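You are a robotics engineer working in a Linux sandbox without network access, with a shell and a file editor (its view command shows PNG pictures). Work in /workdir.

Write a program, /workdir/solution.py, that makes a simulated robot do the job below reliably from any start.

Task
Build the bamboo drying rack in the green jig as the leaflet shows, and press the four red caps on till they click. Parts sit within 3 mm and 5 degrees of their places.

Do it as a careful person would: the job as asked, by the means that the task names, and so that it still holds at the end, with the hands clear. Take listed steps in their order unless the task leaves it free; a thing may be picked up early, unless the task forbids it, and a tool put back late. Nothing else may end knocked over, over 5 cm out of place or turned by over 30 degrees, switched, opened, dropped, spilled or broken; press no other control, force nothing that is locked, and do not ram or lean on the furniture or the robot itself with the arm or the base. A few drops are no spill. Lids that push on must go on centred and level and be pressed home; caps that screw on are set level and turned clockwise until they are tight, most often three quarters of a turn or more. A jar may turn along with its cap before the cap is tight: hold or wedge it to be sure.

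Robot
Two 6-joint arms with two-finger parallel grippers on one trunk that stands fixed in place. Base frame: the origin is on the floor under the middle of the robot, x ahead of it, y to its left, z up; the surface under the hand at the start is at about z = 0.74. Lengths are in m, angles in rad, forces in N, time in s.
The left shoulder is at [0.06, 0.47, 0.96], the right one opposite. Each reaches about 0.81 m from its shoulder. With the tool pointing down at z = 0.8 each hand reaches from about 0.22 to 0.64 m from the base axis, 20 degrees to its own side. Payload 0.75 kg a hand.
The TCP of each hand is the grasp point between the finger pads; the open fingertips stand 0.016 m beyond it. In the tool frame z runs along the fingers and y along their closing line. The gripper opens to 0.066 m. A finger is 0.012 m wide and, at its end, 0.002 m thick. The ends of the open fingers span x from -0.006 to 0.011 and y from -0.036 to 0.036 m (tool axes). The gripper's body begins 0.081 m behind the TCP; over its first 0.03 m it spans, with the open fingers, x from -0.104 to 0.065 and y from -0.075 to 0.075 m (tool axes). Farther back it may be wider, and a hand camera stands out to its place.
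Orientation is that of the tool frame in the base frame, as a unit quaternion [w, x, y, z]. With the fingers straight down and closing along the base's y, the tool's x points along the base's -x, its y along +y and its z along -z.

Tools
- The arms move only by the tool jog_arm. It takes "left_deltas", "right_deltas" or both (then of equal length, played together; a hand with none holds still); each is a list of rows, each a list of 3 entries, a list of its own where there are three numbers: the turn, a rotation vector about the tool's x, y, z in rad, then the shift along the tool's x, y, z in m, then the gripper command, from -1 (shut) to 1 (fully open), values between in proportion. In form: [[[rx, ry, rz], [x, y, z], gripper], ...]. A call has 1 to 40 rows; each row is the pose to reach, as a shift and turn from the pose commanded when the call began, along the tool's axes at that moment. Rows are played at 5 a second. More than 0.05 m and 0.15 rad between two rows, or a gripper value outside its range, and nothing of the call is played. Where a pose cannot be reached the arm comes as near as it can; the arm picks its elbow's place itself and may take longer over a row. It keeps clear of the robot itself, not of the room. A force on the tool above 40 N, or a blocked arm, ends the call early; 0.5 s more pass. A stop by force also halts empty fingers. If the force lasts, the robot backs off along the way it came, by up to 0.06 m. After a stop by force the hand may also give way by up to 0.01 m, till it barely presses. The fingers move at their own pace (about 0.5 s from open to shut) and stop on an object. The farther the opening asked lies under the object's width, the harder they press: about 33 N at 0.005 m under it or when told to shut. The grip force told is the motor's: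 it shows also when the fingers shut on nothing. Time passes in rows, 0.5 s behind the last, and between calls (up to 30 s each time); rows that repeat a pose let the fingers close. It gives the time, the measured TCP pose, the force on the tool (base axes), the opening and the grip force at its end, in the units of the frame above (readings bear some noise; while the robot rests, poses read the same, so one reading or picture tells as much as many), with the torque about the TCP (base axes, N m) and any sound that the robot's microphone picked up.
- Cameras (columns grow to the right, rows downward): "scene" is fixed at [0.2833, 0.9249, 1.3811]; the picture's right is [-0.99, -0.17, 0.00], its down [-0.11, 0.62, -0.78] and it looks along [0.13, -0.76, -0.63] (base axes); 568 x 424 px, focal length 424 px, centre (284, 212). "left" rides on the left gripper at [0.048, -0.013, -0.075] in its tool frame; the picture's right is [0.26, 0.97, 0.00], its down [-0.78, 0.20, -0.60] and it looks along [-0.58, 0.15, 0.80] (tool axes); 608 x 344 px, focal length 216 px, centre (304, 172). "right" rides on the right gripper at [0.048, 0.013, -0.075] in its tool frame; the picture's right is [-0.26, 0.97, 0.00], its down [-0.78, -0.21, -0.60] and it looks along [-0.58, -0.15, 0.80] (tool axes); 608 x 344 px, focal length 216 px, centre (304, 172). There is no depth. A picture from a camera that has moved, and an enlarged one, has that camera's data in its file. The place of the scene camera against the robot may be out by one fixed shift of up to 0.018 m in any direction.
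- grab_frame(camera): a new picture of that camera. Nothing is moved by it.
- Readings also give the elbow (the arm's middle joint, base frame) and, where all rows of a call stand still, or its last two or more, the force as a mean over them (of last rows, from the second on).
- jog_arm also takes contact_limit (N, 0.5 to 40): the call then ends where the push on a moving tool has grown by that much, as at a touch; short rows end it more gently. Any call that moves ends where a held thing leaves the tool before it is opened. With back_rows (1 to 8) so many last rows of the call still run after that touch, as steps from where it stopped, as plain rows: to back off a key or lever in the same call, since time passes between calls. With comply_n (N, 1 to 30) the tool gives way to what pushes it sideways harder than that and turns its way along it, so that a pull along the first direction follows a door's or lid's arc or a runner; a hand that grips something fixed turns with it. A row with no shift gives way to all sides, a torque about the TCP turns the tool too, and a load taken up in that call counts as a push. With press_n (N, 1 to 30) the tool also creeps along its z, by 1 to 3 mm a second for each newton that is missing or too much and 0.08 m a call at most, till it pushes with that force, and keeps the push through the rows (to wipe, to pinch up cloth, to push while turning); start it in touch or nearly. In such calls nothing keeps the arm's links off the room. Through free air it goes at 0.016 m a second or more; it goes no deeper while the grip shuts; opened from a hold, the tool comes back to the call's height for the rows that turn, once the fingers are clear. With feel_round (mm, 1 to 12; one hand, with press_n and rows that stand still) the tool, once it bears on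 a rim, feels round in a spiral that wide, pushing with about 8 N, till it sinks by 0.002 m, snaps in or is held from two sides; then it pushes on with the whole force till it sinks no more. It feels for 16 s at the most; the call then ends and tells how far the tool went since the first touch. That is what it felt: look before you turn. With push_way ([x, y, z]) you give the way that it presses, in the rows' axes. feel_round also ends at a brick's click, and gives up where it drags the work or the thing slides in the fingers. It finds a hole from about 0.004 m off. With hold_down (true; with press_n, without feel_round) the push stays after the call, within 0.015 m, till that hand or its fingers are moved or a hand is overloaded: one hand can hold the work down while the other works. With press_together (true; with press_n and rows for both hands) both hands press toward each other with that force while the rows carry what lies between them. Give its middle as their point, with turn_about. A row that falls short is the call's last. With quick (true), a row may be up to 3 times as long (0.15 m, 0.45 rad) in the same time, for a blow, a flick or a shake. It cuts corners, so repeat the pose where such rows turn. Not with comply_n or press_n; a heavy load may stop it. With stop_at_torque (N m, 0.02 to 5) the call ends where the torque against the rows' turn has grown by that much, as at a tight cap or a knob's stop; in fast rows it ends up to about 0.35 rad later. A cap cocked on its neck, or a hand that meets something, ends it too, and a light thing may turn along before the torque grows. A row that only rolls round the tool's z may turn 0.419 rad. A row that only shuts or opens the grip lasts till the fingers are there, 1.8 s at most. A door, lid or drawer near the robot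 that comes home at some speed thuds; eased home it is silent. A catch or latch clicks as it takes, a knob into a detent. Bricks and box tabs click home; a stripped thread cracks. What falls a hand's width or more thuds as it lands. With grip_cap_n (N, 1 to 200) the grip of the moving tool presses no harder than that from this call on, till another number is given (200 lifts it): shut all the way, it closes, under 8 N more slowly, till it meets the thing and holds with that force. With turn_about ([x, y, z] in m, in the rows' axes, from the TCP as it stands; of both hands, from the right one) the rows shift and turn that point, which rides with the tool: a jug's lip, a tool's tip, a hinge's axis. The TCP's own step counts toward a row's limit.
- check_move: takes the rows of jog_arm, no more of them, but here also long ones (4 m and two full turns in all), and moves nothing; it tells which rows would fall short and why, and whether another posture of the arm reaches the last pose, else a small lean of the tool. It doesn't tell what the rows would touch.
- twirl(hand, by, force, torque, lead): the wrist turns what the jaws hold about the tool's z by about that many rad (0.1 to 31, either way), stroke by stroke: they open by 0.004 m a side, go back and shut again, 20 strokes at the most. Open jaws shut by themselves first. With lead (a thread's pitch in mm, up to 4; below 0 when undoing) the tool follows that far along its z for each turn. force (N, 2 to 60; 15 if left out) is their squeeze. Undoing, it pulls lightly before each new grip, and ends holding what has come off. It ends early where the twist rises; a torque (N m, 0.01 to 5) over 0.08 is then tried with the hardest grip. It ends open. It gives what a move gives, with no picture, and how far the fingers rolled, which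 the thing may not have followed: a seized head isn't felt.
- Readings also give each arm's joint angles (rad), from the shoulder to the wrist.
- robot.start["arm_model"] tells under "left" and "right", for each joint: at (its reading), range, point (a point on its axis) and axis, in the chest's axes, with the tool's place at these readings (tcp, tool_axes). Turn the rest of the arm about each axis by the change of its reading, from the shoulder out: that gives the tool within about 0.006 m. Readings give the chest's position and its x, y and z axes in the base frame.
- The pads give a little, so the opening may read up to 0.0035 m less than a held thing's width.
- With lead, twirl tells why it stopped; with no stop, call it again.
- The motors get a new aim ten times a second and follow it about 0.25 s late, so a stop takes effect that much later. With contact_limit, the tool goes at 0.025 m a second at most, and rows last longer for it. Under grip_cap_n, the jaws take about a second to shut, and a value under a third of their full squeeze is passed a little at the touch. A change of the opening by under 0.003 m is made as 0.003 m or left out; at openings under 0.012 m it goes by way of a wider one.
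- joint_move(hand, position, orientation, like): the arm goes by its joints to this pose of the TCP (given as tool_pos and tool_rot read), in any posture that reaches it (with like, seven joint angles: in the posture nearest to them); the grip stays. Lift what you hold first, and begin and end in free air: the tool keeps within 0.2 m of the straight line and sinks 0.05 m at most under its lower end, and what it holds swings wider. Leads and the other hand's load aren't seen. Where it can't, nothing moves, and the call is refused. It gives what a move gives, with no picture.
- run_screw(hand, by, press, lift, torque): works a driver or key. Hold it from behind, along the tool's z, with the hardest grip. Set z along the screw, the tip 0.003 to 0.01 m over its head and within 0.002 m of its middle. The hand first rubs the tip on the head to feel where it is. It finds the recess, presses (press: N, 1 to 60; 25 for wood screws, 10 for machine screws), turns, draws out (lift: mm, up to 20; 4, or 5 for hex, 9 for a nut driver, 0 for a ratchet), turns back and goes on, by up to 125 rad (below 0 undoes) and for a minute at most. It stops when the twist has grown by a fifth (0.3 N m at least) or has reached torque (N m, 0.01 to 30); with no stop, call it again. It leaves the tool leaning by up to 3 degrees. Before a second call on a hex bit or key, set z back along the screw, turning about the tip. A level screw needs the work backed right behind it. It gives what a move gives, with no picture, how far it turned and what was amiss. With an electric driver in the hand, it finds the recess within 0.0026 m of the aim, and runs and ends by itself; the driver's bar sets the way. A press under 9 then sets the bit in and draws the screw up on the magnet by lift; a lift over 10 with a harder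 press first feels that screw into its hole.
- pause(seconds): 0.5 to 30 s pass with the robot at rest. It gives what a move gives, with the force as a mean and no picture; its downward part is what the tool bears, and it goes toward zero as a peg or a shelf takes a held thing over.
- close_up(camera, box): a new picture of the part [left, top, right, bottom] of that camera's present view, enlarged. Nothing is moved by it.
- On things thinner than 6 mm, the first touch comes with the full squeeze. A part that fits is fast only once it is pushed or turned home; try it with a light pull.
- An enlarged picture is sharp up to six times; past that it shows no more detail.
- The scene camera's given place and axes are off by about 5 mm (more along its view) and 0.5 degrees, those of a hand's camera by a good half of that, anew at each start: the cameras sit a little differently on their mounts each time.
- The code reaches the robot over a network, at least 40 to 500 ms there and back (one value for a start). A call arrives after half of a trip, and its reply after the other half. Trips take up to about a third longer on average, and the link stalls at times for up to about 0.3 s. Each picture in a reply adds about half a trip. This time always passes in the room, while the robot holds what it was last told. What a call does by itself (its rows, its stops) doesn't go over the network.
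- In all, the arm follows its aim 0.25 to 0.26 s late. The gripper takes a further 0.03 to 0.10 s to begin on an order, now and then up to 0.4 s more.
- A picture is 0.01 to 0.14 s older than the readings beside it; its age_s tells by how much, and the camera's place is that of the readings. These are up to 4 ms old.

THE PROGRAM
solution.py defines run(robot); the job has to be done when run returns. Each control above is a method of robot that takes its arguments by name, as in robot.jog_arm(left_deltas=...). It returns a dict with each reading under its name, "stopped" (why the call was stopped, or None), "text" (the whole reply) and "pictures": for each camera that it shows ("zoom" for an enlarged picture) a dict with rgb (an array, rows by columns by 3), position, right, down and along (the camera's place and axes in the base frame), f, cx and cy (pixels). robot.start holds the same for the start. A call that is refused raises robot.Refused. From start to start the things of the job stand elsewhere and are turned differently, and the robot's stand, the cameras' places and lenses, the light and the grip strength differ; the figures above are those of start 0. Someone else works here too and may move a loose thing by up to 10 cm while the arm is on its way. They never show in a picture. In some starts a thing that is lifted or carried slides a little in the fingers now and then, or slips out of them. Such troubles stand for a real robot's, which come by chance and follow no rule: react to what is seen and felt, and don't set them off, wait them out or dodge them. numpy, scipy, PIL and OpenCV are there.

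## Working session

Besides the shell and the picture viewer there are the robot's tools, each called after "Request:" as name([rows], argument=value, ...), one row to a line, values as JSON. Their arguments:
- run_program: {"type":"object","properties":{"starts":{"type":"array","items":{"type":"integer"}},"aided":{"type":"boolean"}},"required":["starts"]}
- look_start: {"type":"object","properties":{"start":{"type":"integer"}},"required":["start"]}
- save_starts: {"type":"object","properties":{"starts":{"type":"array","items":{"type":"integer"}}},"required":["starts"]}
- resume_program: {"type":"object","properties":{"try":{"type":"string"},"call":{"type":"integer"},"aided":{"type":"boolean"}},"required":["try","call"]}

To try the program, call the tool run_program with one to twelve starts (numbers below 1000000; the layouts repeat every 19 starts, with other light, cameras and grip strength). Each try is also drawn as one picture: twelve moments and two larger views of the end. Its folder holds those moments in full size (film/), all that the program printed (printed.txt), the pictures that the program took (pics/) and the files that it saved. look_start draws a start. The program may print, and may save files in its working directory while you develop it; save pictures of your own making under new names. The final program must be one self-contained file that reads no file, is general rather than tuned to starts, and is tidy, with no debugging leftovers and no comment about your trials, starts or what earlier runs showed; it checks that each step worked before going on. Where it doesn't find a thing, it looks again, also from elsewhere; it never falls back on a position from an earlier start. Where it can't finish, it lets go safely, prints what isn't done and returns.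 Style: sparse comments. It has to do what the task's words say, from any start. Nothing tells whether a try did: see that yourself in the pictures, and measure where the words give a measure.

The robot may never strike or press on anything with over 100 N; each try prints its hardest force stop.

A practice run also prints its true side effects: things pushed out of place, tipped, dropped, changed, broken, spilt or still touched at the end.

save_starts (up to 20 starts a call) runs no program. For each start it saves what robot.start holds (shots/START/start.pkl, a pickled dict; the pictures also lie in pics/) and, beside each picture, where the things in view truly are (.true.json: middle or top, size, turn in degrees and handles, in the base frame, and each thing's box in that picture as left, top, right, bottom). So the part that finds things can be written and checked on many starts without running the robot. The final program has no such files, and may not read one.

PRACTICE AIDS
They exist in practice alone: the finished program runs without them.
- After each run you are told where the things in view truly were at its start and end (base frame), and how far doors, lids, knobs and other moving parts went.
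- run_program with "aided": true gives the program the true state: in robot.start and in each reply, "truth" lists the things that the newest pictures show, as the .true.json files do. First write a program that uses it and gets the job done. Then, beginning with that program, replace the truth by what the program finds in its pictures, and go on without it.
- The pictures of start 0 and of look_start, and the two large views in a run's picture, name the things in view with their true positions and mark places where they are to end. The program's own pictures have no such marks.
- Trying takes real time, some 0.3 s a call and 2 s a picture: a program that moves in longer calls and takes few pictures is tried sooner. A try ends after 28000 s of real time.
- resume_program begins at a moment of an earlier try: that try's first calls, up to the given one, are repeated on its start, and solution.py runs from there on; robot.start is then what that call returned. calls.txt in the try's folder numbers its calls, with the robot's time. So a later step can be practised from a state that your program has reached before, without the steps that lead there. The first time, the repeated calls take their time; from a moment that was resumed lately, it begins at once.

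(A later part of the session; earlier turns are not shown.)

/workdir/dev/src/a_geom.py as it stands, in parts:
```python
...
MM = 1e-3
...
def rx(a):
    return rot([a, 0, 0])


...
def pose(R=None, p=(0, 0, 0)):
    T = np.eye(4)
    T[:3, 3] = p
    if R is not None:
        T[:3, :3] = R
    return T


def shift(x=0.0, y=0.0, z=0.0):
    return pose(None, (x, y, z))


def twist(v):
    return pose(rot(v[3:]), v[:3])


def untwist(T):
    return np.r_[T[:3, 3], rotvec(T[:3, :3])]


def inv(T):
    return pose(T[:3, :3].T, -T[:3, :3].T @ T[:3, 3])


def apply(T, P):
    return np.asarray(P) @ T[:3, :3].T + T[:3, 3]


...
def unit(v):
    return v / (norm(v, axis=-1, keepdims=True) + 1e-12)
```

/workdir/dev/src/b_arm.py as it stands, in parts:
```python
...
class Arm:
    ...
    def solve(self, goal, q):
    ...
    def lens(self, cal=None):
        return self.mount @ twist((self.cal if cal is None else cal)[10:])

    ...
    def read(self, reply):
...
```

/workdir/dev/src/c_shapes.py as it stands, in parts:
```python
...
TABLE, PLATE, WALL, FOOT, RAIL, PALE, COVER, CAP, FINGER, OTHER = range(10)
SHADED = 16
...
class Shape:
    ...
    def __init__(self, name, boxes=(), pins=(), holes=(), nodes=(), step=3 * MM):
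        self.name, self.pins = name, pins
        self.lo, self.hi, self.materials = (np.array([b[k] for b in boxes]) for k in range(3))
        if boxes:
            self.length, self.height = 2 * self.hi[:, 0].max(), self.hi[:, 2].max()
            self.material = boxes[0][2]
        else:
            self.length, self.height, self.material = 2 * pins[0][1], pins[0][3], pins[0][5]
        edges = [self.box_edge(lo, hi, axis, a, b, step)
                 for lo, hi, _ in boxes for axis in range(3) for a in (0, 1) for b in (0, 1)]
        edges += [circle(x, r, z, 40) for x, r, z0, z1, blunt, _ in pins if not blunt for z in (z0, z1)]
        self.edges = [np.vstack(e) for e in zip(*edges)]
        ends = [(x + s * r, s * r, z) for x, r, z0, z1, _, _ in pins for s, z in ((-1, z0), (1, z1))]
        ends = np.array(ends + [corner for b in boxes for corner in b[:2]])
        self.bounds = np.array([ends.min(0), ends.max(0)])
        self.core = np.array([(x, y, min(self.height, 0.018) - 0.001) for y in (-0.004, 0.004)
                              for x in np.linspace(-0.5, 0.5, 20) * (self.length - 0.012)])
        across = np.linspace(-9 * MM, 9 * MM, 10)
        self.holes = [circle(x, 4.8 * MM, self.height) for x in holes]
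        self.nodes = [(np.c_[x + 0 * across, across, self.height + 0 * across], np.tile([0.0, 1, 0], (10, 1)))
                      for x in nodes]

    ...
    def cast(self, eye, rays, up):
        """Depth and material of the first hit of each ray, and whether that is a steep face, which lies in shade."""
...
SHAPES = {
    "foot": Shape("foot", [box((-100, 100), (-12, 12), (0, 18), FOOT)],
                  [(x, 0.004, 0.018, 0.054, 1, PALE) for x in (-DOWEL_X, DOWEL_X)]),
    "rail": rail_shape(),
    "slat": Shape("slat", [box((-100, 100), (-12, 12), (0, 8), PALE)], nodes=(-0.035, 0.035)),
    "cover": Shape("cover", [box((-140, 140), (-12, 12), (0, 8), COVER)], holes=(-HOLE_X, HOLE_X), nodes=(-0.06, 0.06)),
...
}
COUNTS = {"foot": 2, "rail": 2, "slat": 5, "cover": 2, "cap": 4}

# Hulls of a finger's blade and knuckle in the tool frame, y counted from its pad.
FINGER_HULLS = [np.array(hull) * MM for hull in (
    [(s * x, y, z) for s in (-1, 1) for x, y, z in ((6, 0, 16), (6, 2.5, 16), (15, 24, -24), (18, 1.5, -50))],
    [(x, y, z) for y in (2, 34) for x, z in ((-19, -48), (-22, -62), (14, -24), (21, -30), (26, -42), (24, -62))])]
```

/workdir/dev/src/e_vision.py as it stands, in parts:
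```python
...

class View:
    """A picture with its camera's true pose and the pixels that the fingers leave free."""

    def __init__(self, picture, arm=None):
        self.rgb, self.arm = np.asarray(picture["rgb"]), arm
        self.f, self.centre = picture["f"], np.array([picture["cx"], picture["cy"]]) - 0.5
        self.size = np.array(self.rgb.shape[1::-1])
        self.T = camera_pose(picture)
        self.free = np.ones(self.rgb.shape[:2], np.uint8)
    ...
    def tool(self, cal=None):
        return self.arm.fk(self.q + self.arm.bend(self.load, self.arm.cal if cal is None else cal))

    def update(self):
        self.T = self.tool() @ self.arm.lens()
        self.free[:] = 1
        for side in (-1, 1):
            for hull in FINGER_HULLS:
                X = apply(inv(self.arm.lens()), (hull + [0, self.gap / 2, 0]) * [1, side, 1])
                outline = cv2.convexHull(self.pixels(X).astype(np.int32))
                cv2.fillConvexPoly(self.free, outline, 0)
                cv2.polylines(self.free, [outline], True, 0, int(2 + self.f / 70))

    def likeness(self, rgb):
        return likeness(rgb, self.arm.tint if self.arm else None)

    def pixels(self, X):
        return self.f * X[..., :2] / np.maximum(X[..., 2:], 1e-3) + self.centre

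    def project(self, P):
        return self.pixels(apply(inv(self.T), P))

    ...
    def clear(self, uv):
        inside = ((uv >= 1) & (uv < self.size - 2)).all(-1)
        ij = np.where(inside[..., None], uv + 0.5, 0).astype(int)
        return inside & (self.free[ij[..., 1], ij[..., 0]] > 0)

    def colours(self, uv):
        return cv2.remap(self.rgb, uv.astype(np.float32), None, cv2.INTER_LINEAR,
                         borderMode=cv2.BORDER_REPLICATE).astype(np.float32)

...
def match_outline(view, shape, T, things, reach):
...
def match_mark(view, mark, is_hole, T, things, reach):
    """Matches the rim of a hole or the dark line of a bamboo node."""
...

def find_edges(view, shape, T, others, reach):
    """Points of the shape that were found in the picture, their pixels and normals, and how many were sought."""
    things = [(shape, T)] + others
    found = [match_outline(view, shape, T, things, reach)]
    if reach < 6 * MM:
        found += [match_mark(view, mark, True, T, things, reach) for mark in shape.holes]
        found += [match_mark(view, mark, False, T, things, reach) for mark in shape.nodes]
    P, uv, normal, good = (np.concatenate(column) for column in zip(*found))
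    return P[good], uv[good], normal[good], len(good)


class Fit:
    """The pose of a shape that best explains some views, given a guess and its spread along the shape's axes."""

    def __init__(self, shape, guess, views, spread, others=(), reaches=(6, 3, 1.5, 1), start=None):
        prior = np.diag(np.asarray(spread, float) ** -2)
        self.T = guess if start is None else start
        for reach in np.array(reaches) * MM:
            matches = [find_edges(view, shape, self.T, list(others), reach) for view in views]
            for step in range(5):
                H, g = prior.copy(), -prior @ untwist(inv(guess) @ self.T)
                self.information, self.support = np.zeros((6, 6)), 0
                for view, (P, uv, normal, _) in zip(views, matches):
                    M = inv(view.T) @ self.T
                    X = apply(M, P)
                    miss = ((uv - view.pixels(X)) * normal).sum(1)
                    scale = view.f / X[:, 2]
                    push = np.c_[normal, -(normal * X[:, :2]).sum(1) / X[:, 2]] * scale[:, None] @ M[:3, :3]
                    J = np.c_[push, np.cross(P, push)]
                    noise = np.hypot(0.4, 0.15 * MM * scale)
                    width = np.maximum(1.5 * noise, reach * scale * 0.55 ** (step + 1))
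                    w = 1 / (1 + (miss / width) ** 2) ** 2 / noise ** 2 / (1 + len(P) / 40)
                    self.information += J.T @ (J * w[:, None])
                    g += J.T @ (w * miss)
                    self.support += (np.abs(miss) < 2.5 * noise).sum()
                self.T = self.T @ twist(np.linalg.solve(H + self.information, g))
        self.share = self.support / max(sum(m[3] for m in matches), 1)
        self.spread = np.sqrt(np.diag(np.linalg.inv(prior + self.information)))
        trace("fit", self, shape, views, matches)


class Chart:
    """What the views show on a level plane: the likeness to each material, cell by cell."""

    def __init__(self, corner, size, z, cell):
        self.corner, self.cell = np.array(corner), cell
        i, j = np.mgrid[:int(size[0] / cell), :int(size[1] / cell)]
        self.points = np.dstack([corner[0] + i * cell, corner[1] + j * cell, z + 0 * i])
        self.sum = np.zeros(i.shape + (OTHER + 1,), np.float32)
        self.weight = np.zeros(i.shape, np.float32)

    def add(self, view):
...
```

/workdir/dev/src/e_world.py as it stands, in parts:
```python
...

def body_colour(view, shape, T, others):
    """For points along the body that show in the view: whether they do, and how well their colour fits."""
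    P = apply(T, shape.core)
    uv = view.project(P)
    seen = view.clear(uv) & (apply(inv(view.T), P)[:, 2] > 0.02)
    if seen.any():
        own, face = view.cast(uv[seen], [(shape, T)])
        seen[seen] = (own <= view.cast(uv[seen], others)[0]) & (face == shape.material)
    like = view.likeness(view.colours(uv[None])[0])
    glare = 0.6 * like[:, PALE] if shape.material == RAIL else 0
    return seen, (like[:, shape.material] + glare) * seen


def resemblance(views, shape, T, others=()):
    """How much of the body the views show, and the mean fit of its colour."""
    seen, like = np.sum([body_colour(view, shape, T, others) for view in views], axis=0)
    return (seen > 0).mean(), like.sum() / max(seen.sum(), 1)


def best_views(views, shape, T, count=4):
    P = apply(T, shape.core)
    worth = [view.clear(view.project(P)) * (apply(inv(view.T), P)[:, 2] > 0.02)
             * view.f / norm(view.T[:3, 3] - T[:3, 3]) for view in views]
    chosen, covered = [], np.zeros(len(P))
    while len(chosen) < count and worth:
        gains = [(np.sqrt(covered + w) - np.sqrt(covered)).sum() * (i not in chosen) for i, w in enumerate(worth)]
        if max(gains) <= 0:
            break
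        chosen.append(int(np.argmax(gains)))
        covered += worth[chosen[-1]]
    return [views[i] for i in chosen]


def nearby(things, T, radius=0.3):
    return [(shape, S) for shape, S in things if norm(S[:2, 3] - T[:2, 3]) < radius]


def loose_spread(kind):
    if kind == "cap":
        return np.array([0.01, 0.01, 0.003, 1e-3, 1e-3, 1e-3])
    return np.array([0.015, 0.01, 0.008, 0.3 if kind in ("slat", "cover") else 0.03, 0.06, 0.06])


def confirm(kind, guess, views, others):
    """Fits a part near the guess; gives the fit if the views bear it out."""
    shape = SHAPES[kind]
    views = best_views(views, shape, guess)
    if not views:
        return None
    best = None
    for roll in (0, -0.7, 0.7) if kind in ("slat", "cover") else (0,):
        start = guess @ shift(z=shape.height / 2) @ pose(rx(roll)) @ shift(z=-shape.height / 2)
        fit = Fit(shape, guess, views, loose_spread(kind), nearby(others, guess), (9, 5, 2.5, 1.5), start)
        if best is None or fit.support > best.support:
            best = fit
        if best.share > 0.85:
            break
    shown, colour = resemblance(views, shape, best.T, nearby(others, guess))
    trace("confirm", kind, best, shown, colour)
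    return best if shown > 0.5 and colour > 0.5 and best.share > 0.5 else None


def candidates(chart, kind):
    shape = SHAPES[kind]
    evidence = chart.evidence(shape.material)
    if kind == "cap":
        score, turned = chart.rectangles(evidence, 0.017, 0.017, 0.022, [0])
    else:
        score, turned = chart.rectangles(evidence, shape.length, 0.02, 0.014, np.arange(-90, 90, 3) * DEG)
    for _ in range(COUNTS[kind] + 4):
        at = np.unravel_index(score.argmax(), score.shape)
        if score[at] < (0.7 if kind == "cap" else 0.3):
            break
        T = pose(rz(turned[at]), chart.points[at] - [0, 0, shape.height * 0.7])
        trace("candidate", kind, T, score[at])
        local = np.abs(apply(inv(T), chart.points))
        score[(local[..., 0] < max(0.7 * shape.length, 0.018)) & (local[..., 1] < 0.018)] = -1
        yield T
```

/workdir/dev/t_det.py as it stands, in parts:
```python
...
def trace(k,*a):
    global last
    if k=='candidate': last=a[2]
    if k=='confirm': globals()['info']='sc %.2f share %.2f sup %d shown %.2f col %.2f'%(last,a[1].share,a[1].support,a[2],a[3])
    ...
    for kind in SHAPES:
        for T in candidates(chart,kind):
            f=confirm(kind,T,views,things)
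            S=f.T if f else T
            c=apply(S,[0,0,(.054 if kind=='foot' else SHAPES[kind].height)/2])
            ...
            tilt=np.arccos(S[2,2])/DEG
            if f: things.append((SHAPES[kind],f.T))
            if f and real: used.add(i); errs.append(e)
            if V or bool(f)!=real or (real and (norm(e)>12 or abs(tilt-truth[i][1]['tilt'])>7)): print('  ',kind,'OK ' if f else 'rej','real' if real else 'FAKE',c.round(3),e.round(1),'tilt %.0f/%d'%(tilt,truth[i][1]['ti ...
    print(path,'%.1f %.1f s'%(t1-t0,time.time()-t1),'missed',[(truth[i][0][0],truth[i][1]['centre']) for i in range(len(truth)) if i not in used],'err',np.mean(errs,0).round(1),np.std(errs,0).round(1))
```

View /workdir/pics/a.png

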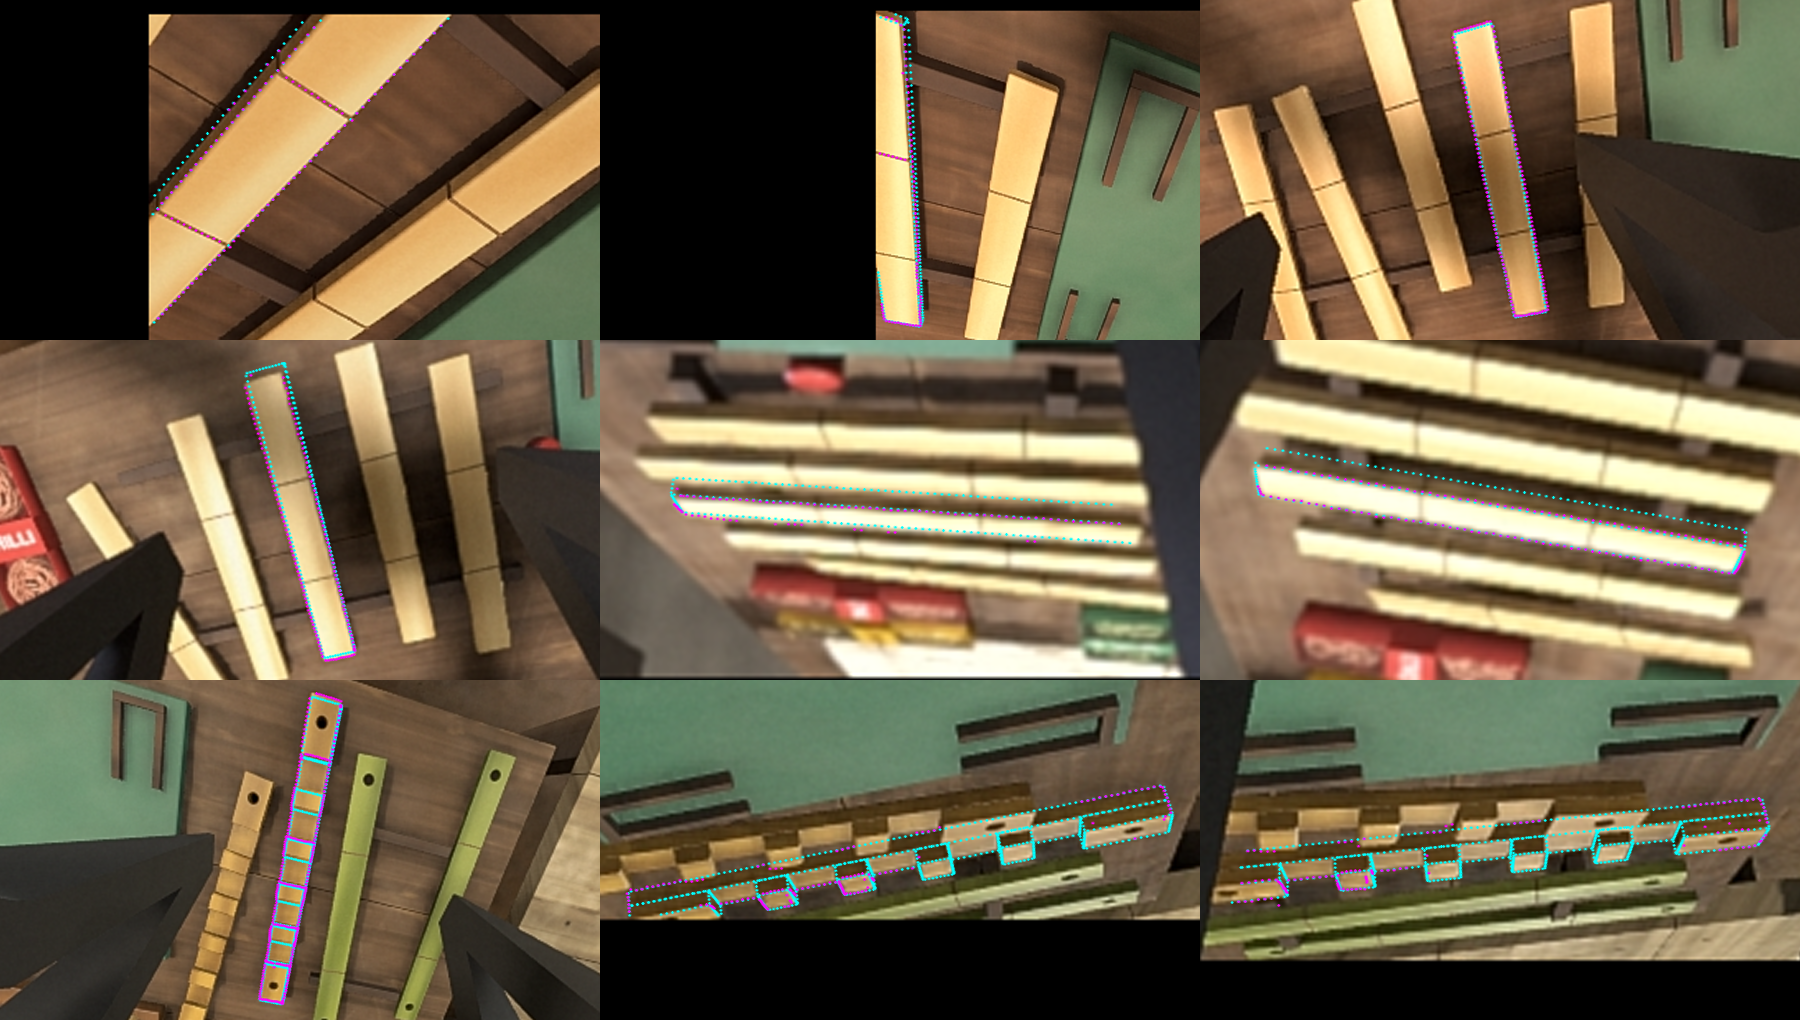

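```bash
cd /workdir && python - <<'E'
p='/workdir/dev/src/e_vision.py'; s=open(p).read()
a=s.index("class Fit:"); b=s.index("class Chart:")
s=s[:a]+'''class Fit:
    """The pose of a shape that best explains some views, given a guess and its spread along the shape's axes.

    Each camera may be off by the slack; riders move with the shape; others only hide it.
    """

    def __init__(self, shape, guess, views, spread, others=(), reaches=(6, 3, 1.5, 1), start=None,
                 slack=0.01 * MM, riders=()):
        pieces = [(shape, np.eye(4))] + [(rider, inv(guess) @ T) for rider, T in riders]
        prior = np.diag(np.r_[spread, [slack] * 3 * len(views)] ** -2)
        self.T = guess if start is None else start
        offsets = np.zeros((len(views), 3))
        for reach in np.array(reaches) * MM:
            matches = [self.match(view, pieces, shift(*offset) @ self.T, list(others), reach)
                       for view, offset in zip(views, offsets)]
            for step in range(5):
                H, g = 0 * prior, -prior @ np.r_[untwist(inv(guess) @ self.T), offsets.ravel()]
                self.support = 0
                for i, (view, (P, uv, normal, _)) in enumerate(zip(views, matches)):
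                    M = inv(view.T) @ shift(*offsets[i]) @ self.T
                    X = apply(M, P)
                    miss = ((uv - view.pixels(X)) * normal).sum(1)
                    scale = view.f / X[:, 2]
                    push = np.c_[normal, -(normal * X[:, :2]).sum(1) / X[:, 2]] * scale[:, None] @ M[:3, :3]
                    J = np.zeros((len(P), len(prior)))
                    J[:, :6], J[:, 6 + 3 * i:9 + 3 * i] = np.c_[push, np.cross(P, push)], push @ self.T[:3, :3].T
                    noise = np.hypot(0.4, 0.15 * MM * scale)
                    width = np.maximum(1.5 * noise, reach * scale * 0.55 ** (step + 1))
                    w = 1 / (1 + (miss / width) ** 2) ** 2 / noise ** 2 / (1 + len(P) / 40)
                    H += J.T @ (J * w[:, None])
                    g += J.T @ (w * miss)
                    self.support += (np.abs(miss) < 2.5 * noise).sum()
                change = np.linalg.solve(H + prior, g)
                self.T = self.T @ twist(change[:6])
                offsets += change[6:].reshape(-1, 3)
        self.share = self.support / max(sum(m[3] for m in matches), 1)
        self.covariance = np.linalg.inv(H + prior)[:6, :6]
        trace("fit", self, pieces, views, matches, offsets)

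    @staticmethod
    def match(view, pieces, T, others, reach):
        things, found = [(shape, T @ offset) for shape, offset in pieces], []
        for i, (shape, offset) in enumerate(pieces):
            P, uv, normal, sought = find_edges(view, *things[i], things[:i] + things[i + 1:] + others, reach)
            found.append((apply(offset, P), uv, normal, [sought]))
        P, uv, normal, sought = (np.concatenate(column) for column in zip(*found))
        return P, uv, normal, sought.sum()


'''+s[b:]
a=s.index("    def update(self):"); b=s.index("    def likeness(self")
s=s[:a]+'''    def update(self):
        self.T = self.tool() @ self.arm.lens()
        self.free = unhidden(self.arm.lens(), self.gap, self.f, self.centre, self.size)

'''+s[b:]
s=s.replace('''class View:''','''def unhidden(lens, gap, f, centre, size):
    """The pixels that the fingers leave free."""
    free = np.ones(size[::-1], np.uint8)
    for side in (-1, 1):
        for hull in FINGER_HULLS:
            X = apply(inv(lens), (hull + [0, gap / 2, 0]) * [1, side, 1])
            outline = cv2.convexHull((f * X[:, :2] / np.maximum(X[:, 2:], 1e-3) + centre).astype(np.int32))
            cv2.fillConvexPoly(free, outline, 0)
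            cv2.polylines(free, [outline], True, 0, int(2 + f / 70))
    return free


class View:''')
open(p,'w').write(s)

p='/workdir/dev/src/e_world.py'; s=open(p).read()
a=s.index("def best_views("); b=s.index("def nearby(")
s=s[:a]+'''def best_views(views, shape, T, count):
    P = apply(T, shape.core)
    worth = []
    for view in views:
        sight = view.T[:3, 3] - T[:3, 3]
        seen = view.clear(view.project(P)) & (apply(inv(view.T), P)[:, 2] > 0.02)
        worth.append(seen * np.sqrt(view.f) / norm(sight) * (sight[2] / norm(sight)) ** 4)
    chosen, covered = [], np.zeros(len(P))
    while len(chosen) < count and worth:
        gains = [(np.sqrt(covered + w) - np.sqrt(covered)).sum() * (i not in chosen) for i, w in enumerate(worth)]
        if max(gains) <= 0:
            break
        chosen.append(int(np.argmax(gains)))
        covered += worth[chosen[-1]]
    return [views[i] for i in chosen]


'''+s[b:]
a=s.index("def confirm("); b=s.index("def candidates(")
s=s[:a]+'''def stands_out(view, shape, T, others):
    """False where the part's colour goes on beside it, as on a sheet of paper."""
    for side in (-1, 1):
        uv = view.project(apply(T, shape.core * [1, 0, 1] + [0, side * 0.019, 0]))
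        uv = uv[view.clear(uv)]
        uv = uv[view.cast(uv, others + [(shape, T)])[1] % SHADED != shape.material]
        if len(uv) > 10 and view.likeness(view.colours(uv[None])[0])[:, shape.material].mean() > 0.7:
            return False
    return True


def confirm(kind, guess, views, others, slack=1.5 * MM):
    """Fits a part near the guess; gives its pose if the views bear it out."""
    shape, others = SHAPES[kind], nearby(others, guess)
    views = best_views(views, shape, guess, 3)
    if not views:
        return None
    best = None
    for roll in (0, -0.7, 0.7) if kind in THIN else (0,):
        start = guess @ shift(z=shape.height / 2) @ pose(rx(roll)) @ shift(z=-shape.height / 2)
        fit = Fit(shape, guess, views, loose_spread(kind), others, (9, 5, 2.5, 1.5), start, slack)
        if best is None or fit.share > best.share + 0.05:
            best = fit
        if best.share > 0.88:
            break
    shown, colour = resemblance(views, shape, best.T, others)
    trace("confirm", kind, best, shown, colour)
    good = shown > 0.5 and colour > 0.35 and best.share > 0.35 and colour + best.share > 1
    return best.T if good and stands_out(views[0], shape, best.T, others) else None


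'''+s[b:]
s=s.replace('0.3 if kind in ("slat", "cover") else','0.3 if kind in THIN else')
open(p,'w').write(s)
p='/workdir/dev/src/c_shapes.py'; s=open(p).read()
s=s.replace('''COUNTS = {"foot": 2, "rail": 2, "slat": 5, "cover": 2, "cap": 4}''','''COUNTS = {"foot": 2, "rail": 2, "slat": 5, "cover": 2, "cap": 4}
THIN = ("slat", "cover")''')
open(p,'w').write(s)
p='/workdir/dev/t_det.py'; s=open(p).read()
s=s.replace("S=f.T if f else T","S=T if f is None else f; f=f is not None").replace("things.append((SHAPES[kind],f.T))","things.append((SHAPES[kind],S))")
open(p,'w').write(s)
E
python dev/t_det.py 'runs/01[01]_start*' | cut -c1-170
```

```text
   foot OK  FAKE [0.633 0.367 0.754] [ 10.6  -5.3 -12.9] tilt 3/0 sc 0.49 share 0.89 sup 478 shown 0.95 col 0.88
   foot OK  FAKE [0.42  0.788 0.75 ] [-201.8  416.   -16.8] tilt 6/0 sc 0.34 share 0.47 sup 185 shown 0.95 col 0.53
   slat OK  FAKE [0.785 0.058 0.749] [364.4  52.7  -6.8] tilt 2/0 sc 0.45 share 0.55 sup 195 shown 1.00 col 0.83
   cap OK  FAKE [ 0.304 -0.244  0.75 ] [-278.8 -105.3    1.3] tilt 0/0 sc 0.73 share 0.44 sup 22 shown 1.00 col 0.63
runs/010_start4 0.5 2.4 s missed [('foot', [0.622, 0.372, 0.767])] err [ 1.4 -5.8  2. ] [2.4 1.2 5.2]
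   foot OK  FAKE [ 0.194 -0.311  0.8  ] [-318.6 -298.7   32.5] tilt 5/0 sc 0.34 share 0.56 sup 180 shown 0.93 col 0.49
   slat OK  FAKE [0.659 0.106 0.75 ] [286.4 132.7  -6. ] tilt 46/0 sc 0.47 share 0.45 sup 239 shown 1.00 col 0.94
   cover OK  real [0.396 0.436 0.755] [ 7.4 -4.7 11. ] tilt 3/0 sc 0.76 share 0.97 sup 427 shown 1.00 col 0.99
   cap OK  real [0.596 0.127 0.742] [ 8.5 -8.7 -7.4] tilt 0/0 sc 0.90 share 0.96 sup 181 shown 1.00 col 0.96
runs/011_start0 0.4 2.4 s missed [] err [ 3.5 -5.8 -0.5] [3.6 1.5 5.5]
   foot OK  FAKE [0.485 0.6   0.705] [-158.8  405.7  -61.7] tilt 3/0 sc 0.31 share 0.55 sup 254 shown 0.95 col 0.47
   rail OK  FAKE [0.488 0.383 0.766] [-10.3   5.1  17.7] tilt 4/0 sc 0.66 share 0.92 sup 705 shown 1.00 col 0.96
   slat OK  FAKE [ 0.743 -0.048  0.752] [338.3  95.4  -3.5] tilt 33/0 sc 0.31 share 0.54 sup 183 shown 1.00 col 0.83
   cover OK  FAKE [0.428 0.439 0.772] [-7.4  2.  16.4] tilt 7/0 sc 0.81 share 0.96 sup 436 shown 1.00 col 0.99
   cap OK  real [ 0.652 -0.174  0.741] [ 9.5  5.7 -7.9] tilt 0/0 sc 0.94 share 0.97 sup 185 shown 1.00 col 0.96
runs/011_start1 0.4 2.1 s missed [('cover', [0.435, 0.437, 0.756]), ('rail', [0.498, 0.378, 0.748])] err [1.3 4.9 0.9] [4.3 0.9 5.4]
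   cover OK  FAKE [0.469 0.49  0.772] [ 3.1 -2.7 15.7] tilt 7/0 sc 0.87 share 0.96 sup 479 shown 1.00 col 0.99
   cover OK  real [0.417 0.581 0.754] [ 6.5 -0.3  3.2] tilt 14/41 sc 0.85 share 0.94 sup 442 shown 1.00 col 0.97
   cap OK  real [ 0.58  -0.196  0.74 ] [ 9.7 -4.9 -8.7] tilt 0/0 sc 0.94 share 0.97 sup 186 shown 1.00 col 0.97
   cap OK  real [ 0.63  -0.122  0.742] [11.1 -2.9 -6.8] tilt 0/0 sc 0.91 share 0.96 sup 208 shown 1.00 col 0.96
runs/011_start10 0.4 2.6 s missed [('cover', [0.466, 0.493, 0.756])] err [ 4.5 -0.9  0.5] [3.  1.6 4.8]
   slat OK  real [ 0.401 -0.264  0.757] [-1.5  2.2  1.2] tilt 15/0 sc 0.90 share 0.91 sup 326 shown 1.00 col 0.98
   slat OK  real [ 0.404 -0.198  0.762] [-1.4  2.4  6. ] tilt 8/0 sc 0.85 share 0.74 sup 223 shown 1.00 col 0.95
   slat OK  real [ 0.385 -0.146  0.756] [-1.2  3.1 -0.3] tilt 8/0 sc 0.82 share 0.80 sup 281 shown 1.00 col 0.88
   slat OK  real [ 0.379 -0.309  0.756] [-1.   2.5  0.3] tilt 14/0 sc 0.80 share 0.80 sup 278 shown 1.00 col 0.84
runs/011_start11 0.5 2.3 s missed [] err [-1.2  3.4 -1.8] [2.8 1.  4. ]
   slat OK  real [ 0.408 -0.253  0.757] [ 0.5 -2.   1.1] tilt 11/0 sc 0.90 share 0.91 sup 301 shown 1.00 col 0.97
   slat OK  real [ 0.423 -0.299  0.757] [-0.6 -1.8  1. ] tilt 10/0 sc 0.87 share 0.93 sup 348 shown 1.00 col 0.91
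   slat OK  real [ 0.461 -0.135  0.768] [-2.2 -3.1 11.6] tilt 3/7 sc 0.84 share 0.99 sup 321 shown 1.00 col 0.93
   cap OK  FAKE [ 0.412 -0.447  0.747] [-151.7 -102.7   -1.9] tilt 0/0 sc 0.75 share 0.40 sup 68 shown 1.00 col 0.80
runs/011_start12 0.5 2.0 s missed [] err [ 0.5 -2.   0.3] [1.2 1.5 5.3]
   foot rej real [ 0.668 -0.186  0.77 ] [-13.7  -4.6   2.6] tilt 0/0 sc 0.34 share 0.87 sup 205 shown 0.00 col 0.00
   slat OK  FAKE [0.697 0.214 0.76 ] [274.7 191.    3.5] tilt 41/0 sc 0.37 share 0.44 sup 99 shown 1.00 col 0.75
   slat OK  FAKE [0.785 0.119 0.76 ] [363.   95.7   4.4] tilt 14/0 sc 0.32 share 0.46 sup 154 shown 0.88 col 0.58
   cover OK  real [0.434 0.533 0.77 ] [-0.9 -3.6 14.4] tilt 7/0 sc 0.84 share 0.95 sup 444 shown 1.00 col 0.96
runs/011_start2 0.4 2.1 s missed [] err [-0.7 -2.7  2.1] [2.1 0.9 5.4]
   slat OK  FAKE [ 0.431 -0.196  0.77 ] [ 2.2  5.2 14.2] tilt 8/0 sc 0.81 share 0.99 sup 299 shown 1.00 col 0.91
   slat OK  FAKE [0.723 0.053 0.751] [325.6 149.7  -4.7] tilt 52/0 sc 0.41 share 0.52 sup 241 shown 1.00 col 0.80
runs/011_start3 0.4 2.0 s missed [('slat', [0.429, -0.201, 0.756])] err [2.9 3.2 0.7] [1.5 0.8 3.1]
   rail OK  FAKE [0.441 0.379 0.761] [-5.7  8.2 12.8] tilt 4/0 sc 0.54 share 0.85 sup 529 shown 1.00 col 0.89
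   slat OK  real [ 0.419 -0.266  0.755] [ 5.2  2.7 -1.3] tilt 10/0 sc 0.93 share 0.89 sup 331 shown 1.00 col 0.97
   slat OK  FAKE [ 0.754 -0.041  0.742] [331.   59.1 -14. ] tilt 26/0 sc 0.40 share 0.51 sup 158 shown 1.00 col 0.90
   slat OK  FAKE [ 0.824 -0.131  0.745] [401.  -31.2 -11.2] tilt 54/0 sc 0.31 share 0.59 sup 196 shown 0.95 col 0.84
   cover OK  real [0.427 0.445 0.768] [-2.6  6.2 12.1] tilt 8/0 sc 0.87 share 0.96 sup 428 shown 1.00 col 0.98
   cover OK  real [0.4   0.503 0.756] [-2.4  8.2  0.1] tilt 8/0 sc 0.85 share 0.86 sup 421 shown 1.00 col 0.98
   cap OK  FAKE [ 0.63  -0.287  0.738] [ 10.2   3.3 -10.9] tilt 0/0 sc 0.92 share 0.98 sup 165 shown 1.00 col 0.96
   cap OK  real [0.666 0.12  0.742] [ 7.4  7.6 -7.4] tilt 0/0 sc 0.90 share 0.95 sup 203 shown 1.00 col 0.96
   cap OK  FAKE [ 0.418 -0.442  0.749] [-201.8 -151.7   -0. ] tilt 0/0 sc 0.72 share 0.42 sup 68 shown 1.00 col 0.81
runs/011_start5 0.4 2.4 s missed [('rail', [0.447, 0.371, 0.748]), ('cap', [0.62, -0.29, 0.749])] err [ 2.4  5.2 -1.4] [3.4 1.9 5. ]
   rail OK  FAKE [0.386 0.415 0.767] [ 3.3 -2.1 18.5] tilt 4/0 sc 0.55 share 0.88 sup 568 shown 1.00 col 0.91
   slat OK  real [ 0.467 -0.156  0.766] [-1.9 -2.1 13.5] tilt 9/5 sc 0.86 share 1.00 sup 420 shown 1.00 col 0.92
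   slat OK  real [ 0.362 -0.22   0.757] [ 3.3 -4.3  1.3] tilt 12/0 sc 0.85 share 0.89 sup 320 shown 1.00 col 0.93
   slat OK  real [ 0.44  -0.29   0.756] [ 1.6 -2.6  3.8] tilt 30/50 sc 0.46 share 0.93 sup 340 shown 1.00 col 0.42
   cover OK  FAKE [0.419 0.464 0.774] [ 4.2 -5.2 17.7] tilt 5/0 sc 0.85 share 0.96 sup 473 shown 1.00 col 0.98
   cap OK  real [ 0.628 -0.082  0.742] [ 9.4 -4.8 -7.3] tilt 0/0 sc 0.93 share 0.97 sup 190 shown 1.00 col 0.97
   cap OK  real [0.62  0.067 0.742] [ 9.8 -7.8 -7. ] tilt 0/0 sc 0.92 share 0.96 sup 185 shown 1.00 col 0.97
runs/011_start6 0.5 1.9 s missed [('cover', [0.415, 0.469, 0.756]), ('rail', [0.383, 0.417, 0.748])] err [ 4.4 -4.6  0.8] [3.  1.5 5.5]
   foot OK  real [ 0.72  -0.284  0.759] [ 6.6 -7.6 -7.7] tilt 4/0 sc 0.51 share 0.85 sup 499 shown 0.95 col 0.97
   rail OK  FAKE [0.424 0.384 0.764] [ 4.4 -0.9 16. ] tilt 5/0 sc 0.49 share 0.87 sup 506 shown 1.00 col 0.89
   cover OK  real [0.442 0.434 0.769] [ 6.6 -3.1 13.1] tilt 7/0 sc 0.88 share 0.95 sup 435 shown 1.00 col 0.99
   cover OK  real [0.472 0.535 0.755] [ 5.6 -0.  11.3] tilt 4/0 sc 0.78 share 0.97 sup 458 shown 1.00 col 0.99
   cap OK  real [ 0.647 -0.249  0.74 ] [ 7.7 -7.9 -9. ] tilt 0/0 sc 0.92 share 0.96 sup 184 shown 1.00 col 0.96
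runs/011_start7 0.4 2.2 s missed [('rail', [0.42, 0.385, 0.748])] err [ 3.6 -3.5  1.5] [2.9 2.1 6.4]
   rail OK  FAKE [0.46  0.578 0.763] [-0.4  2.7 14.8] tilt 3/0 sc 0.59 share 0.92 sup 587 shown 1.00 col 0.92
   slat OK  real [ 0.397 -0.053  0.76 ] [6.4 1.9 4.3] tilt 10/0 sc 0.79 share 0.85 sup 170 shown 0.70 col 0.99
   cover OK  real [0.436 0.649 0.764] [2.9 1.5 8.4] tilt 8/0 sc 0.84 share 0.99 sup 447 shown 1.00 col 0.99
runs/011_start8 0.5 2.1 s missed [('rail', [0.46, 0.575, 0.748]), ('cap', [0.323, -0.162, 0.749])] err [5.4 2.1 1.2] [2.3 0.9 5.4]
   rail OK  real [0.451 0.392 0.762] [-2.1  2.1 14. ] tilt 3/0 sc 0.55 share 0.93 sup 606 shown 1.00 col 0.93
   slat OK  real [ 0.406 -0.253  0.758] [3.5 0.9 1.8] tilt 13/0 sc 0.86 share 0.92 sup 326 shown 1.00 col 0.97
   cover OK  real [0.436 0.438 0.768] [ 0.6  0.5 12.3] tilt 7/0 sc 0.84 share 0.96 sup 443 shown 1.00 col 0.98
   cap OK  real [ 0.677 -0.321  0.741] [11.   1.1 -7.7] tilt 0/0 sc 0.92 share 0.96 sup 191 shown 1.00 col 0.96
runs/011_start9 0.5 1.8 s missed [] err [3.3 1.4 1.4] [3.3 0.7 7.2]
```

```bash
cd /workdir && python - <<'E'
p='/workdir/dev/src/e_vision.py'; s=open(p).read()
a=s.index("class Fit:"); b=s.index("class Chart:")
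s=s[:a]+'''class Fit:
    """The pose of a shape that best explains some views, given a guess and its spread along the shape's axes.

    Each camera may be off by the slack, and its edges may bleed a little. Riders move with the shape, others
    only hide it.
    """

    def __init__(self, shape, guess, views, spread, others=(), reaches=(6, 3, 1.5, 1), start=None,
                 slack=0.01 * MM, riders=()):
        pieces = [(shape, np.eye(4))] + [(rider, inv(guess) @ T) for rider, T in riders]
        prior = np.diag(np.r_[spread, [slack, slack, slack, 0.4] * len(views)] ** -2)
        self.T = guess if start is None else start
        errors = np.zeros((len(views), 4))
        for reach in np.array(reaches) * MM:
            matches = [self.match(view, pieces, shift(*error[:3]) @ self.T, list(others), reach)
                       for view, error in zip(views, errors)]
            for step in range(5):
                H, g = prior.copy(), -prior @ np.r_[untwist(inv(guess) @ self.T), errors.ravel()]
                self.support = 0
                for i, (view, (P, uv, normal, bleed, _)) in enumerate(zip(views, matches)):
                    M = inv(view.T) @ shift(*errors[i, :3]) @ self.T
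                    X = apply(M, P)
                    miss = ((uv - view.pixels(X)) * normal).sum(1) - bleed * errors[i, 3]
                    scale = view.f / X[:, 2]
                    push = np.c_[normal, -(normal * X[:, :2]).sum(1) / X[:, 2]] * scale[:, None] @ M[:3, :3]
                    J = np.zeros((len(P), len(prior)))
                    J[:, :6] = np.c_[push, np.cross(P, push)]
                    J[:, 6 + 4 * i:10 + 4 * i] = np.c_[push @ self.T[:3, :3].T, bleed]
                    noise = np.hypot(0.4, 0.15 * MM * scale)
                    width = np.maximum(1.5 * noise, reach * scale * 0.55 ** (step + 1))
                    w = 1 / (1 + (miss / width) ** 2) ** 2 / noise ** 2 / (1 + len(P) / 40)
                    H += J.T @ (J * w[:, None])
                    g += J.T @ (w * miss)
                    self.support += (np.abs(miss) < 2.5 * noise).sum()
                change = np.linalg.solve(H, g)
                self.T = self.T @ twist(change[:6])
                errors += change[6:].reshape(-1, 4)
        self.share = self.support / max(sum(m[4] for m in matches), 1)
        self.covariance = np.linalg.inv(H)[:6, :6]
        trace("fit", self, pieces, views, matches, errors)

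    @staticmethod
    def match(view, pieces, T, others, reach):
        things, found = [(shape, T @ offset) for shape, offset in pieces], []
        for i, (shape, offset) in enumerate(pieces):
            everything = things + others
            kinds = [(match_outline(view, *things[i], everything, reach), 1)]
            if reach < 6 * MM:
                kinds += [(match_mark(view, mark, True, things[i][1], everything, reach), -1) for mark in shape.holes]
                kinds += [(match_mark(view, mark, False, things[i][1], everything, reach), 0) for mark in shape.nodes]
            found += [(apply(offset, P), uv, normal, np.full(len(P), bleed), good) for (P, uv, normal, good), bleed in kinds]
        *columns, good = (np.concatenate(column) for column in zip(*found))
        return *(column[good] for column in columns), len(good)


'''+s[b:]
a=s.index("def find_edges("); b=s.index("class Fit:")
s=s[:a]+s[b:]
open(p,'w').write(s)

p='/workdir/dev/src/c_shapes.py'; s=open(p).read()
s=s.replace('''        across = np.linspace(-9''','''        self.pegs = np.array([(x, 0, z) for x, _, z0, z1, blunt, _ in pins if blunt
                              for z in np.linspace(z0 + 0.015, z1 - 0.004, 4)]).reshape(-1, 3)
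        across = np.linspace(-9''')
open(p,'w').write(s)

p='/workdir/dev/src/e_world.py'; s=open(p).read()
a=s.index("def body_colour("); b=s.index("def nearby(")
s=s[:a]+'''def resemblance(views, points, material, thing, others):
    """How many of a thing's points the views show, and how well their colour fits the material."""
    P = apply(thing[1], points)
    shown, total = np.zeros(len(P)), 0.0
    for view in views:
        uv = view.project(P)
        depth, face = view.cast(uv, [thing])
        seen = view.shows(P) & (face == material) & (depth <= view.cast(uv, others)[0])
        like = view.likeness(view.colours(uv[None])[0])[seen]
        total += like[:, material].sum() + 0.6 * (material == RAIL) * like[:, PALE].sum()
        shown += seen
    return (shown > 0).mean(), total / max(shown.sum(), 1)


def best_views(views, shape, T, count):
    """Views that show the shape large, from above and from different sides."""
    P = apply(T, shape.core)
    sights = unit(np.array([view.T[:3, 3] - T[:3, 3] for view in views]))
    worth = np.array([view.shows(P) * np.sqrt(view.f) / norm(view.T[:3, 3] - T[:3, 3]) for view in views])
    worth *= sights[:, 2:] ** 4
    chosen, covered = [], np.zeros(len(P))
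    while len(chosen) < count and worth.any():
        i = int((np.sqrt(covered + worth) - np.sqrt(covered)).sum(1).argmax())
        chosen.append(views[i])
        covered += worth[i]
        worth *= np.minimum(norm(sights - sights[i], axis=1, keepdims=True) / 0.3 + 0.02, 1) ** 2
        worth[i] = 0
    return chosen


'''+s[b:]
a=s.index("def loose_spread("); b=s.index("def candidates(")
s=s[:a]+'''def loose_spread(kind, height):
    if kind == "cap":
        return np.array([0.01, 0.01, height, 1e-3, 1e-3, 1e-3])
    return np.array([0.015, 0.01, height, 0.3 if kind in THIN else 5 * height, 8 * height, 0.06])


def stands_out(view, shape, T, others):
    """False where it is as bright beside the part as on it, as on a sheet of paper."""
    body = np.median(view.colours(view.project(apply(T, shape.core))[None])[0, :, 1])
    for side in (-1, 1):
        uv = view.project(apply(T, shape.core * [1, 0, 1] + [0, side * 0.019, 0]))
        uv = uv[view.clear(uv) & (view.cast(uv, others + [(shape, T)])[1] % SHADED != shape.material)]
        if len(uv) > 10 and np.median(view.colours(uv[None])[0, :, 1]) > 0.85 * body:
            return False
    return True


def confirm(kind, guess, views, others, slack, height):
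    """Fits a part near the guess, whose height is as doubtful as given; gives its pose if the views bear it out."""
    shape, others = SHAPES[kind], nearby(others, guess)
    views = best_views(views, shape, guess, 3)
    if not views:
        return None
    best = None
    for roll in (0, -0.7, 0.7) if kind in THIN else (0,):
        start = guess @ shift(z=shape.height / 2) @ pose(rx(roll)) @ shift(z=-shape.height / 2)
        fit = Fit(shape, guess, views, loose_spread(kind, height), others, (9, 5, 2.5, 1.5), start, slack)
        if best is None or fit.share > best.share + 0.03:
            best = fit
        if best.share > 0.93:
            break
    shown, colour = resemblance(views, shape.core, shape.material, (shape, best.T), others)
    trace("confirm", kind, best, shown, colour)
    good = shown > 0.5 and colour > 0.35 and best.share > 0.4 and colour + best.share > 1.15
    if kind == "foot":
        good = good and resemblance(views, shape.pegs, PALE, (shape, best.T), others)[1] > 0.3
    if kind == "slat":
        good = good and stands_out(views[0], shape, best.T, others)
    return best.T if good else None


'''+s[b:]
s=s.replace("chart.points[at] - [0, 0, shape.height * 0.7])","np.r_[chart.points[at][:2], table + 0.009 * (kind in THIN)])").replace("def candidates(chart, kind):","def candidates(chart, kind, table):")
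s=s.replace('(0.7 if kind == "cap"','(0.76 if kind == "cap"')
open(p,'w').write(s)
p='/workdir/dev/src/e_vision.py'; s=open(p).read()
s=s.replace('''    def colours(self, uv):''','''    def shows(self, P):
        X = apply(inv(self.T), P)
        return self.clear(self.pixels(X)) & (X[..., 2] > 0.02)

    def colours(self, uv):''')
open(p,'w').write(s)
p='/workdir/dev/t_det.py'; s=open(p).read()
s=s.replace("candidates(chart,kind)","candidates(chart,kind,table)").replace("confirm(kind,T,views,things)","confirm(kind,T,views,things,1e-3,.004 if kind in THIN else .0015)").replace("'tilt'])>7","'tilt'])>12")
open(p,'w').write(s)
E
python dev/t_det.py 'runs/01[01]_start*' | cut -c1-150
```

```text
runs/010_start4 0.5 2.3 s missed [] err [ 1.6 -5.5  0.4] [2.3 1.  1.1]
runs/011_start0 0.4 2.5 s missed [] err [ 2.5 -5.7 -0.8] [3.7 1.4 0.6]
runs/011_start1 0.5 2.2 s missed [] err [-0.3  4.8  1.2] [3.7 1.4 0.9]
   foot rej real [0.456 0.423 0.768] [ 7.2 -1.4  0.8] tilt 0/0 sc 0.33 share 0.34 sup 151 shown 0.97 col 0.55
   cover OK  real [0.418 0.581 0.75 ] [ 6.6 -0.1 -1.1] tilt 14/41 sc 0.85 share 0.95 sup 449 shown 1.00 col 0.98
runs/011_start10 0.5 2.4 s missed [('foot', [0.449, 0.424, 0.767])] err [ 3.7 -1.   0.1] [1.5 1.  0.7]
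   foot rej real [0.565 0.133 0.765] [ 1.7  6.9 -1.5] tilt 0/0 sc 0.44 share 0.36 sup 225 shown 0.95 col 0.73
runs/011_start11 0.5 2.0 s missed [('foot', [0.563, 0.126, 0.767])] err [-2.   3.5 -2.8] [1.6 0.8 0.7]
runs/011_start12 0.4 2.0 s missed [] err [ 0.6 -1.8 -2.8] [0.9 1.5 1.1]
   foot OK  FAKE [ 0.667 -0.181  0.767] [-15.2  -0.4  -0.3] tilt 0/0 sc 0.34 share 0.77 sup 200 shown 0.60 col 0.78
   slat OK  FAKE [0.699 0.215 0.753] [277.1 191.8  -3. ] tilt 55/0 sc 0.37 share 0.51 sup 169 shown 1.00 col 0.69
runs/011_start2 0.4 2.3 s missed [] err [-1.4 -2.1  1.1] [0.8 0.6 0.8]
runs/011_start3 0.5 2.0 s missed [('cap', [0.327, -0.367, 0.749])] err [ 2.8  2.9 -0.5] [1.1 0.4 0.5]
   slat OK  FAKE [ 0.752 -0.041  0.747] [328.8  59.3  -8.9] tilt 42/0 sc 0.40 share 0.56 sup 173 shown 1.00 col 0.91
   slat OK  FAKE [ 0.814 -0.132  0.746] [390.7 -32.3 -10. ] tilt 1/0 sc 0.31 share 0.56 sup 179 shown 1.00 col 0.70
runs/011_start5 0.5 2.4 s missed [] err [ 1.6  5.3 -2.8] [3.  2.  1.1]
   slat OK  real [ 0.441 -0.289  0.75 ] [ 2.9 -2.4 -2.3] tilt 29/50 sc 0.46 share 0.93 sup 359 shown 1.00 col 0.53
runs/011_start6 0.5 2.2 s missed [] err [ 4.4 -4.4 -0.1] [1.7 1.2 1.1]
runs/011_start7 0.5 2.6 s missed [] err [ 3.1 -3.1 -0.6] [2.7 1.7 0.5]
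runs/011_start8 0.6 2.1 s missed [('cap', [0.323, -0.162, 0.749])] err [4.6 2.2 0.7] [1.4 0.5 0.7]
runs/011_start9 0.5 1.9 s missed [] err [ 3.   1.7 -1.3] [1.5 0.7 0.6]
```

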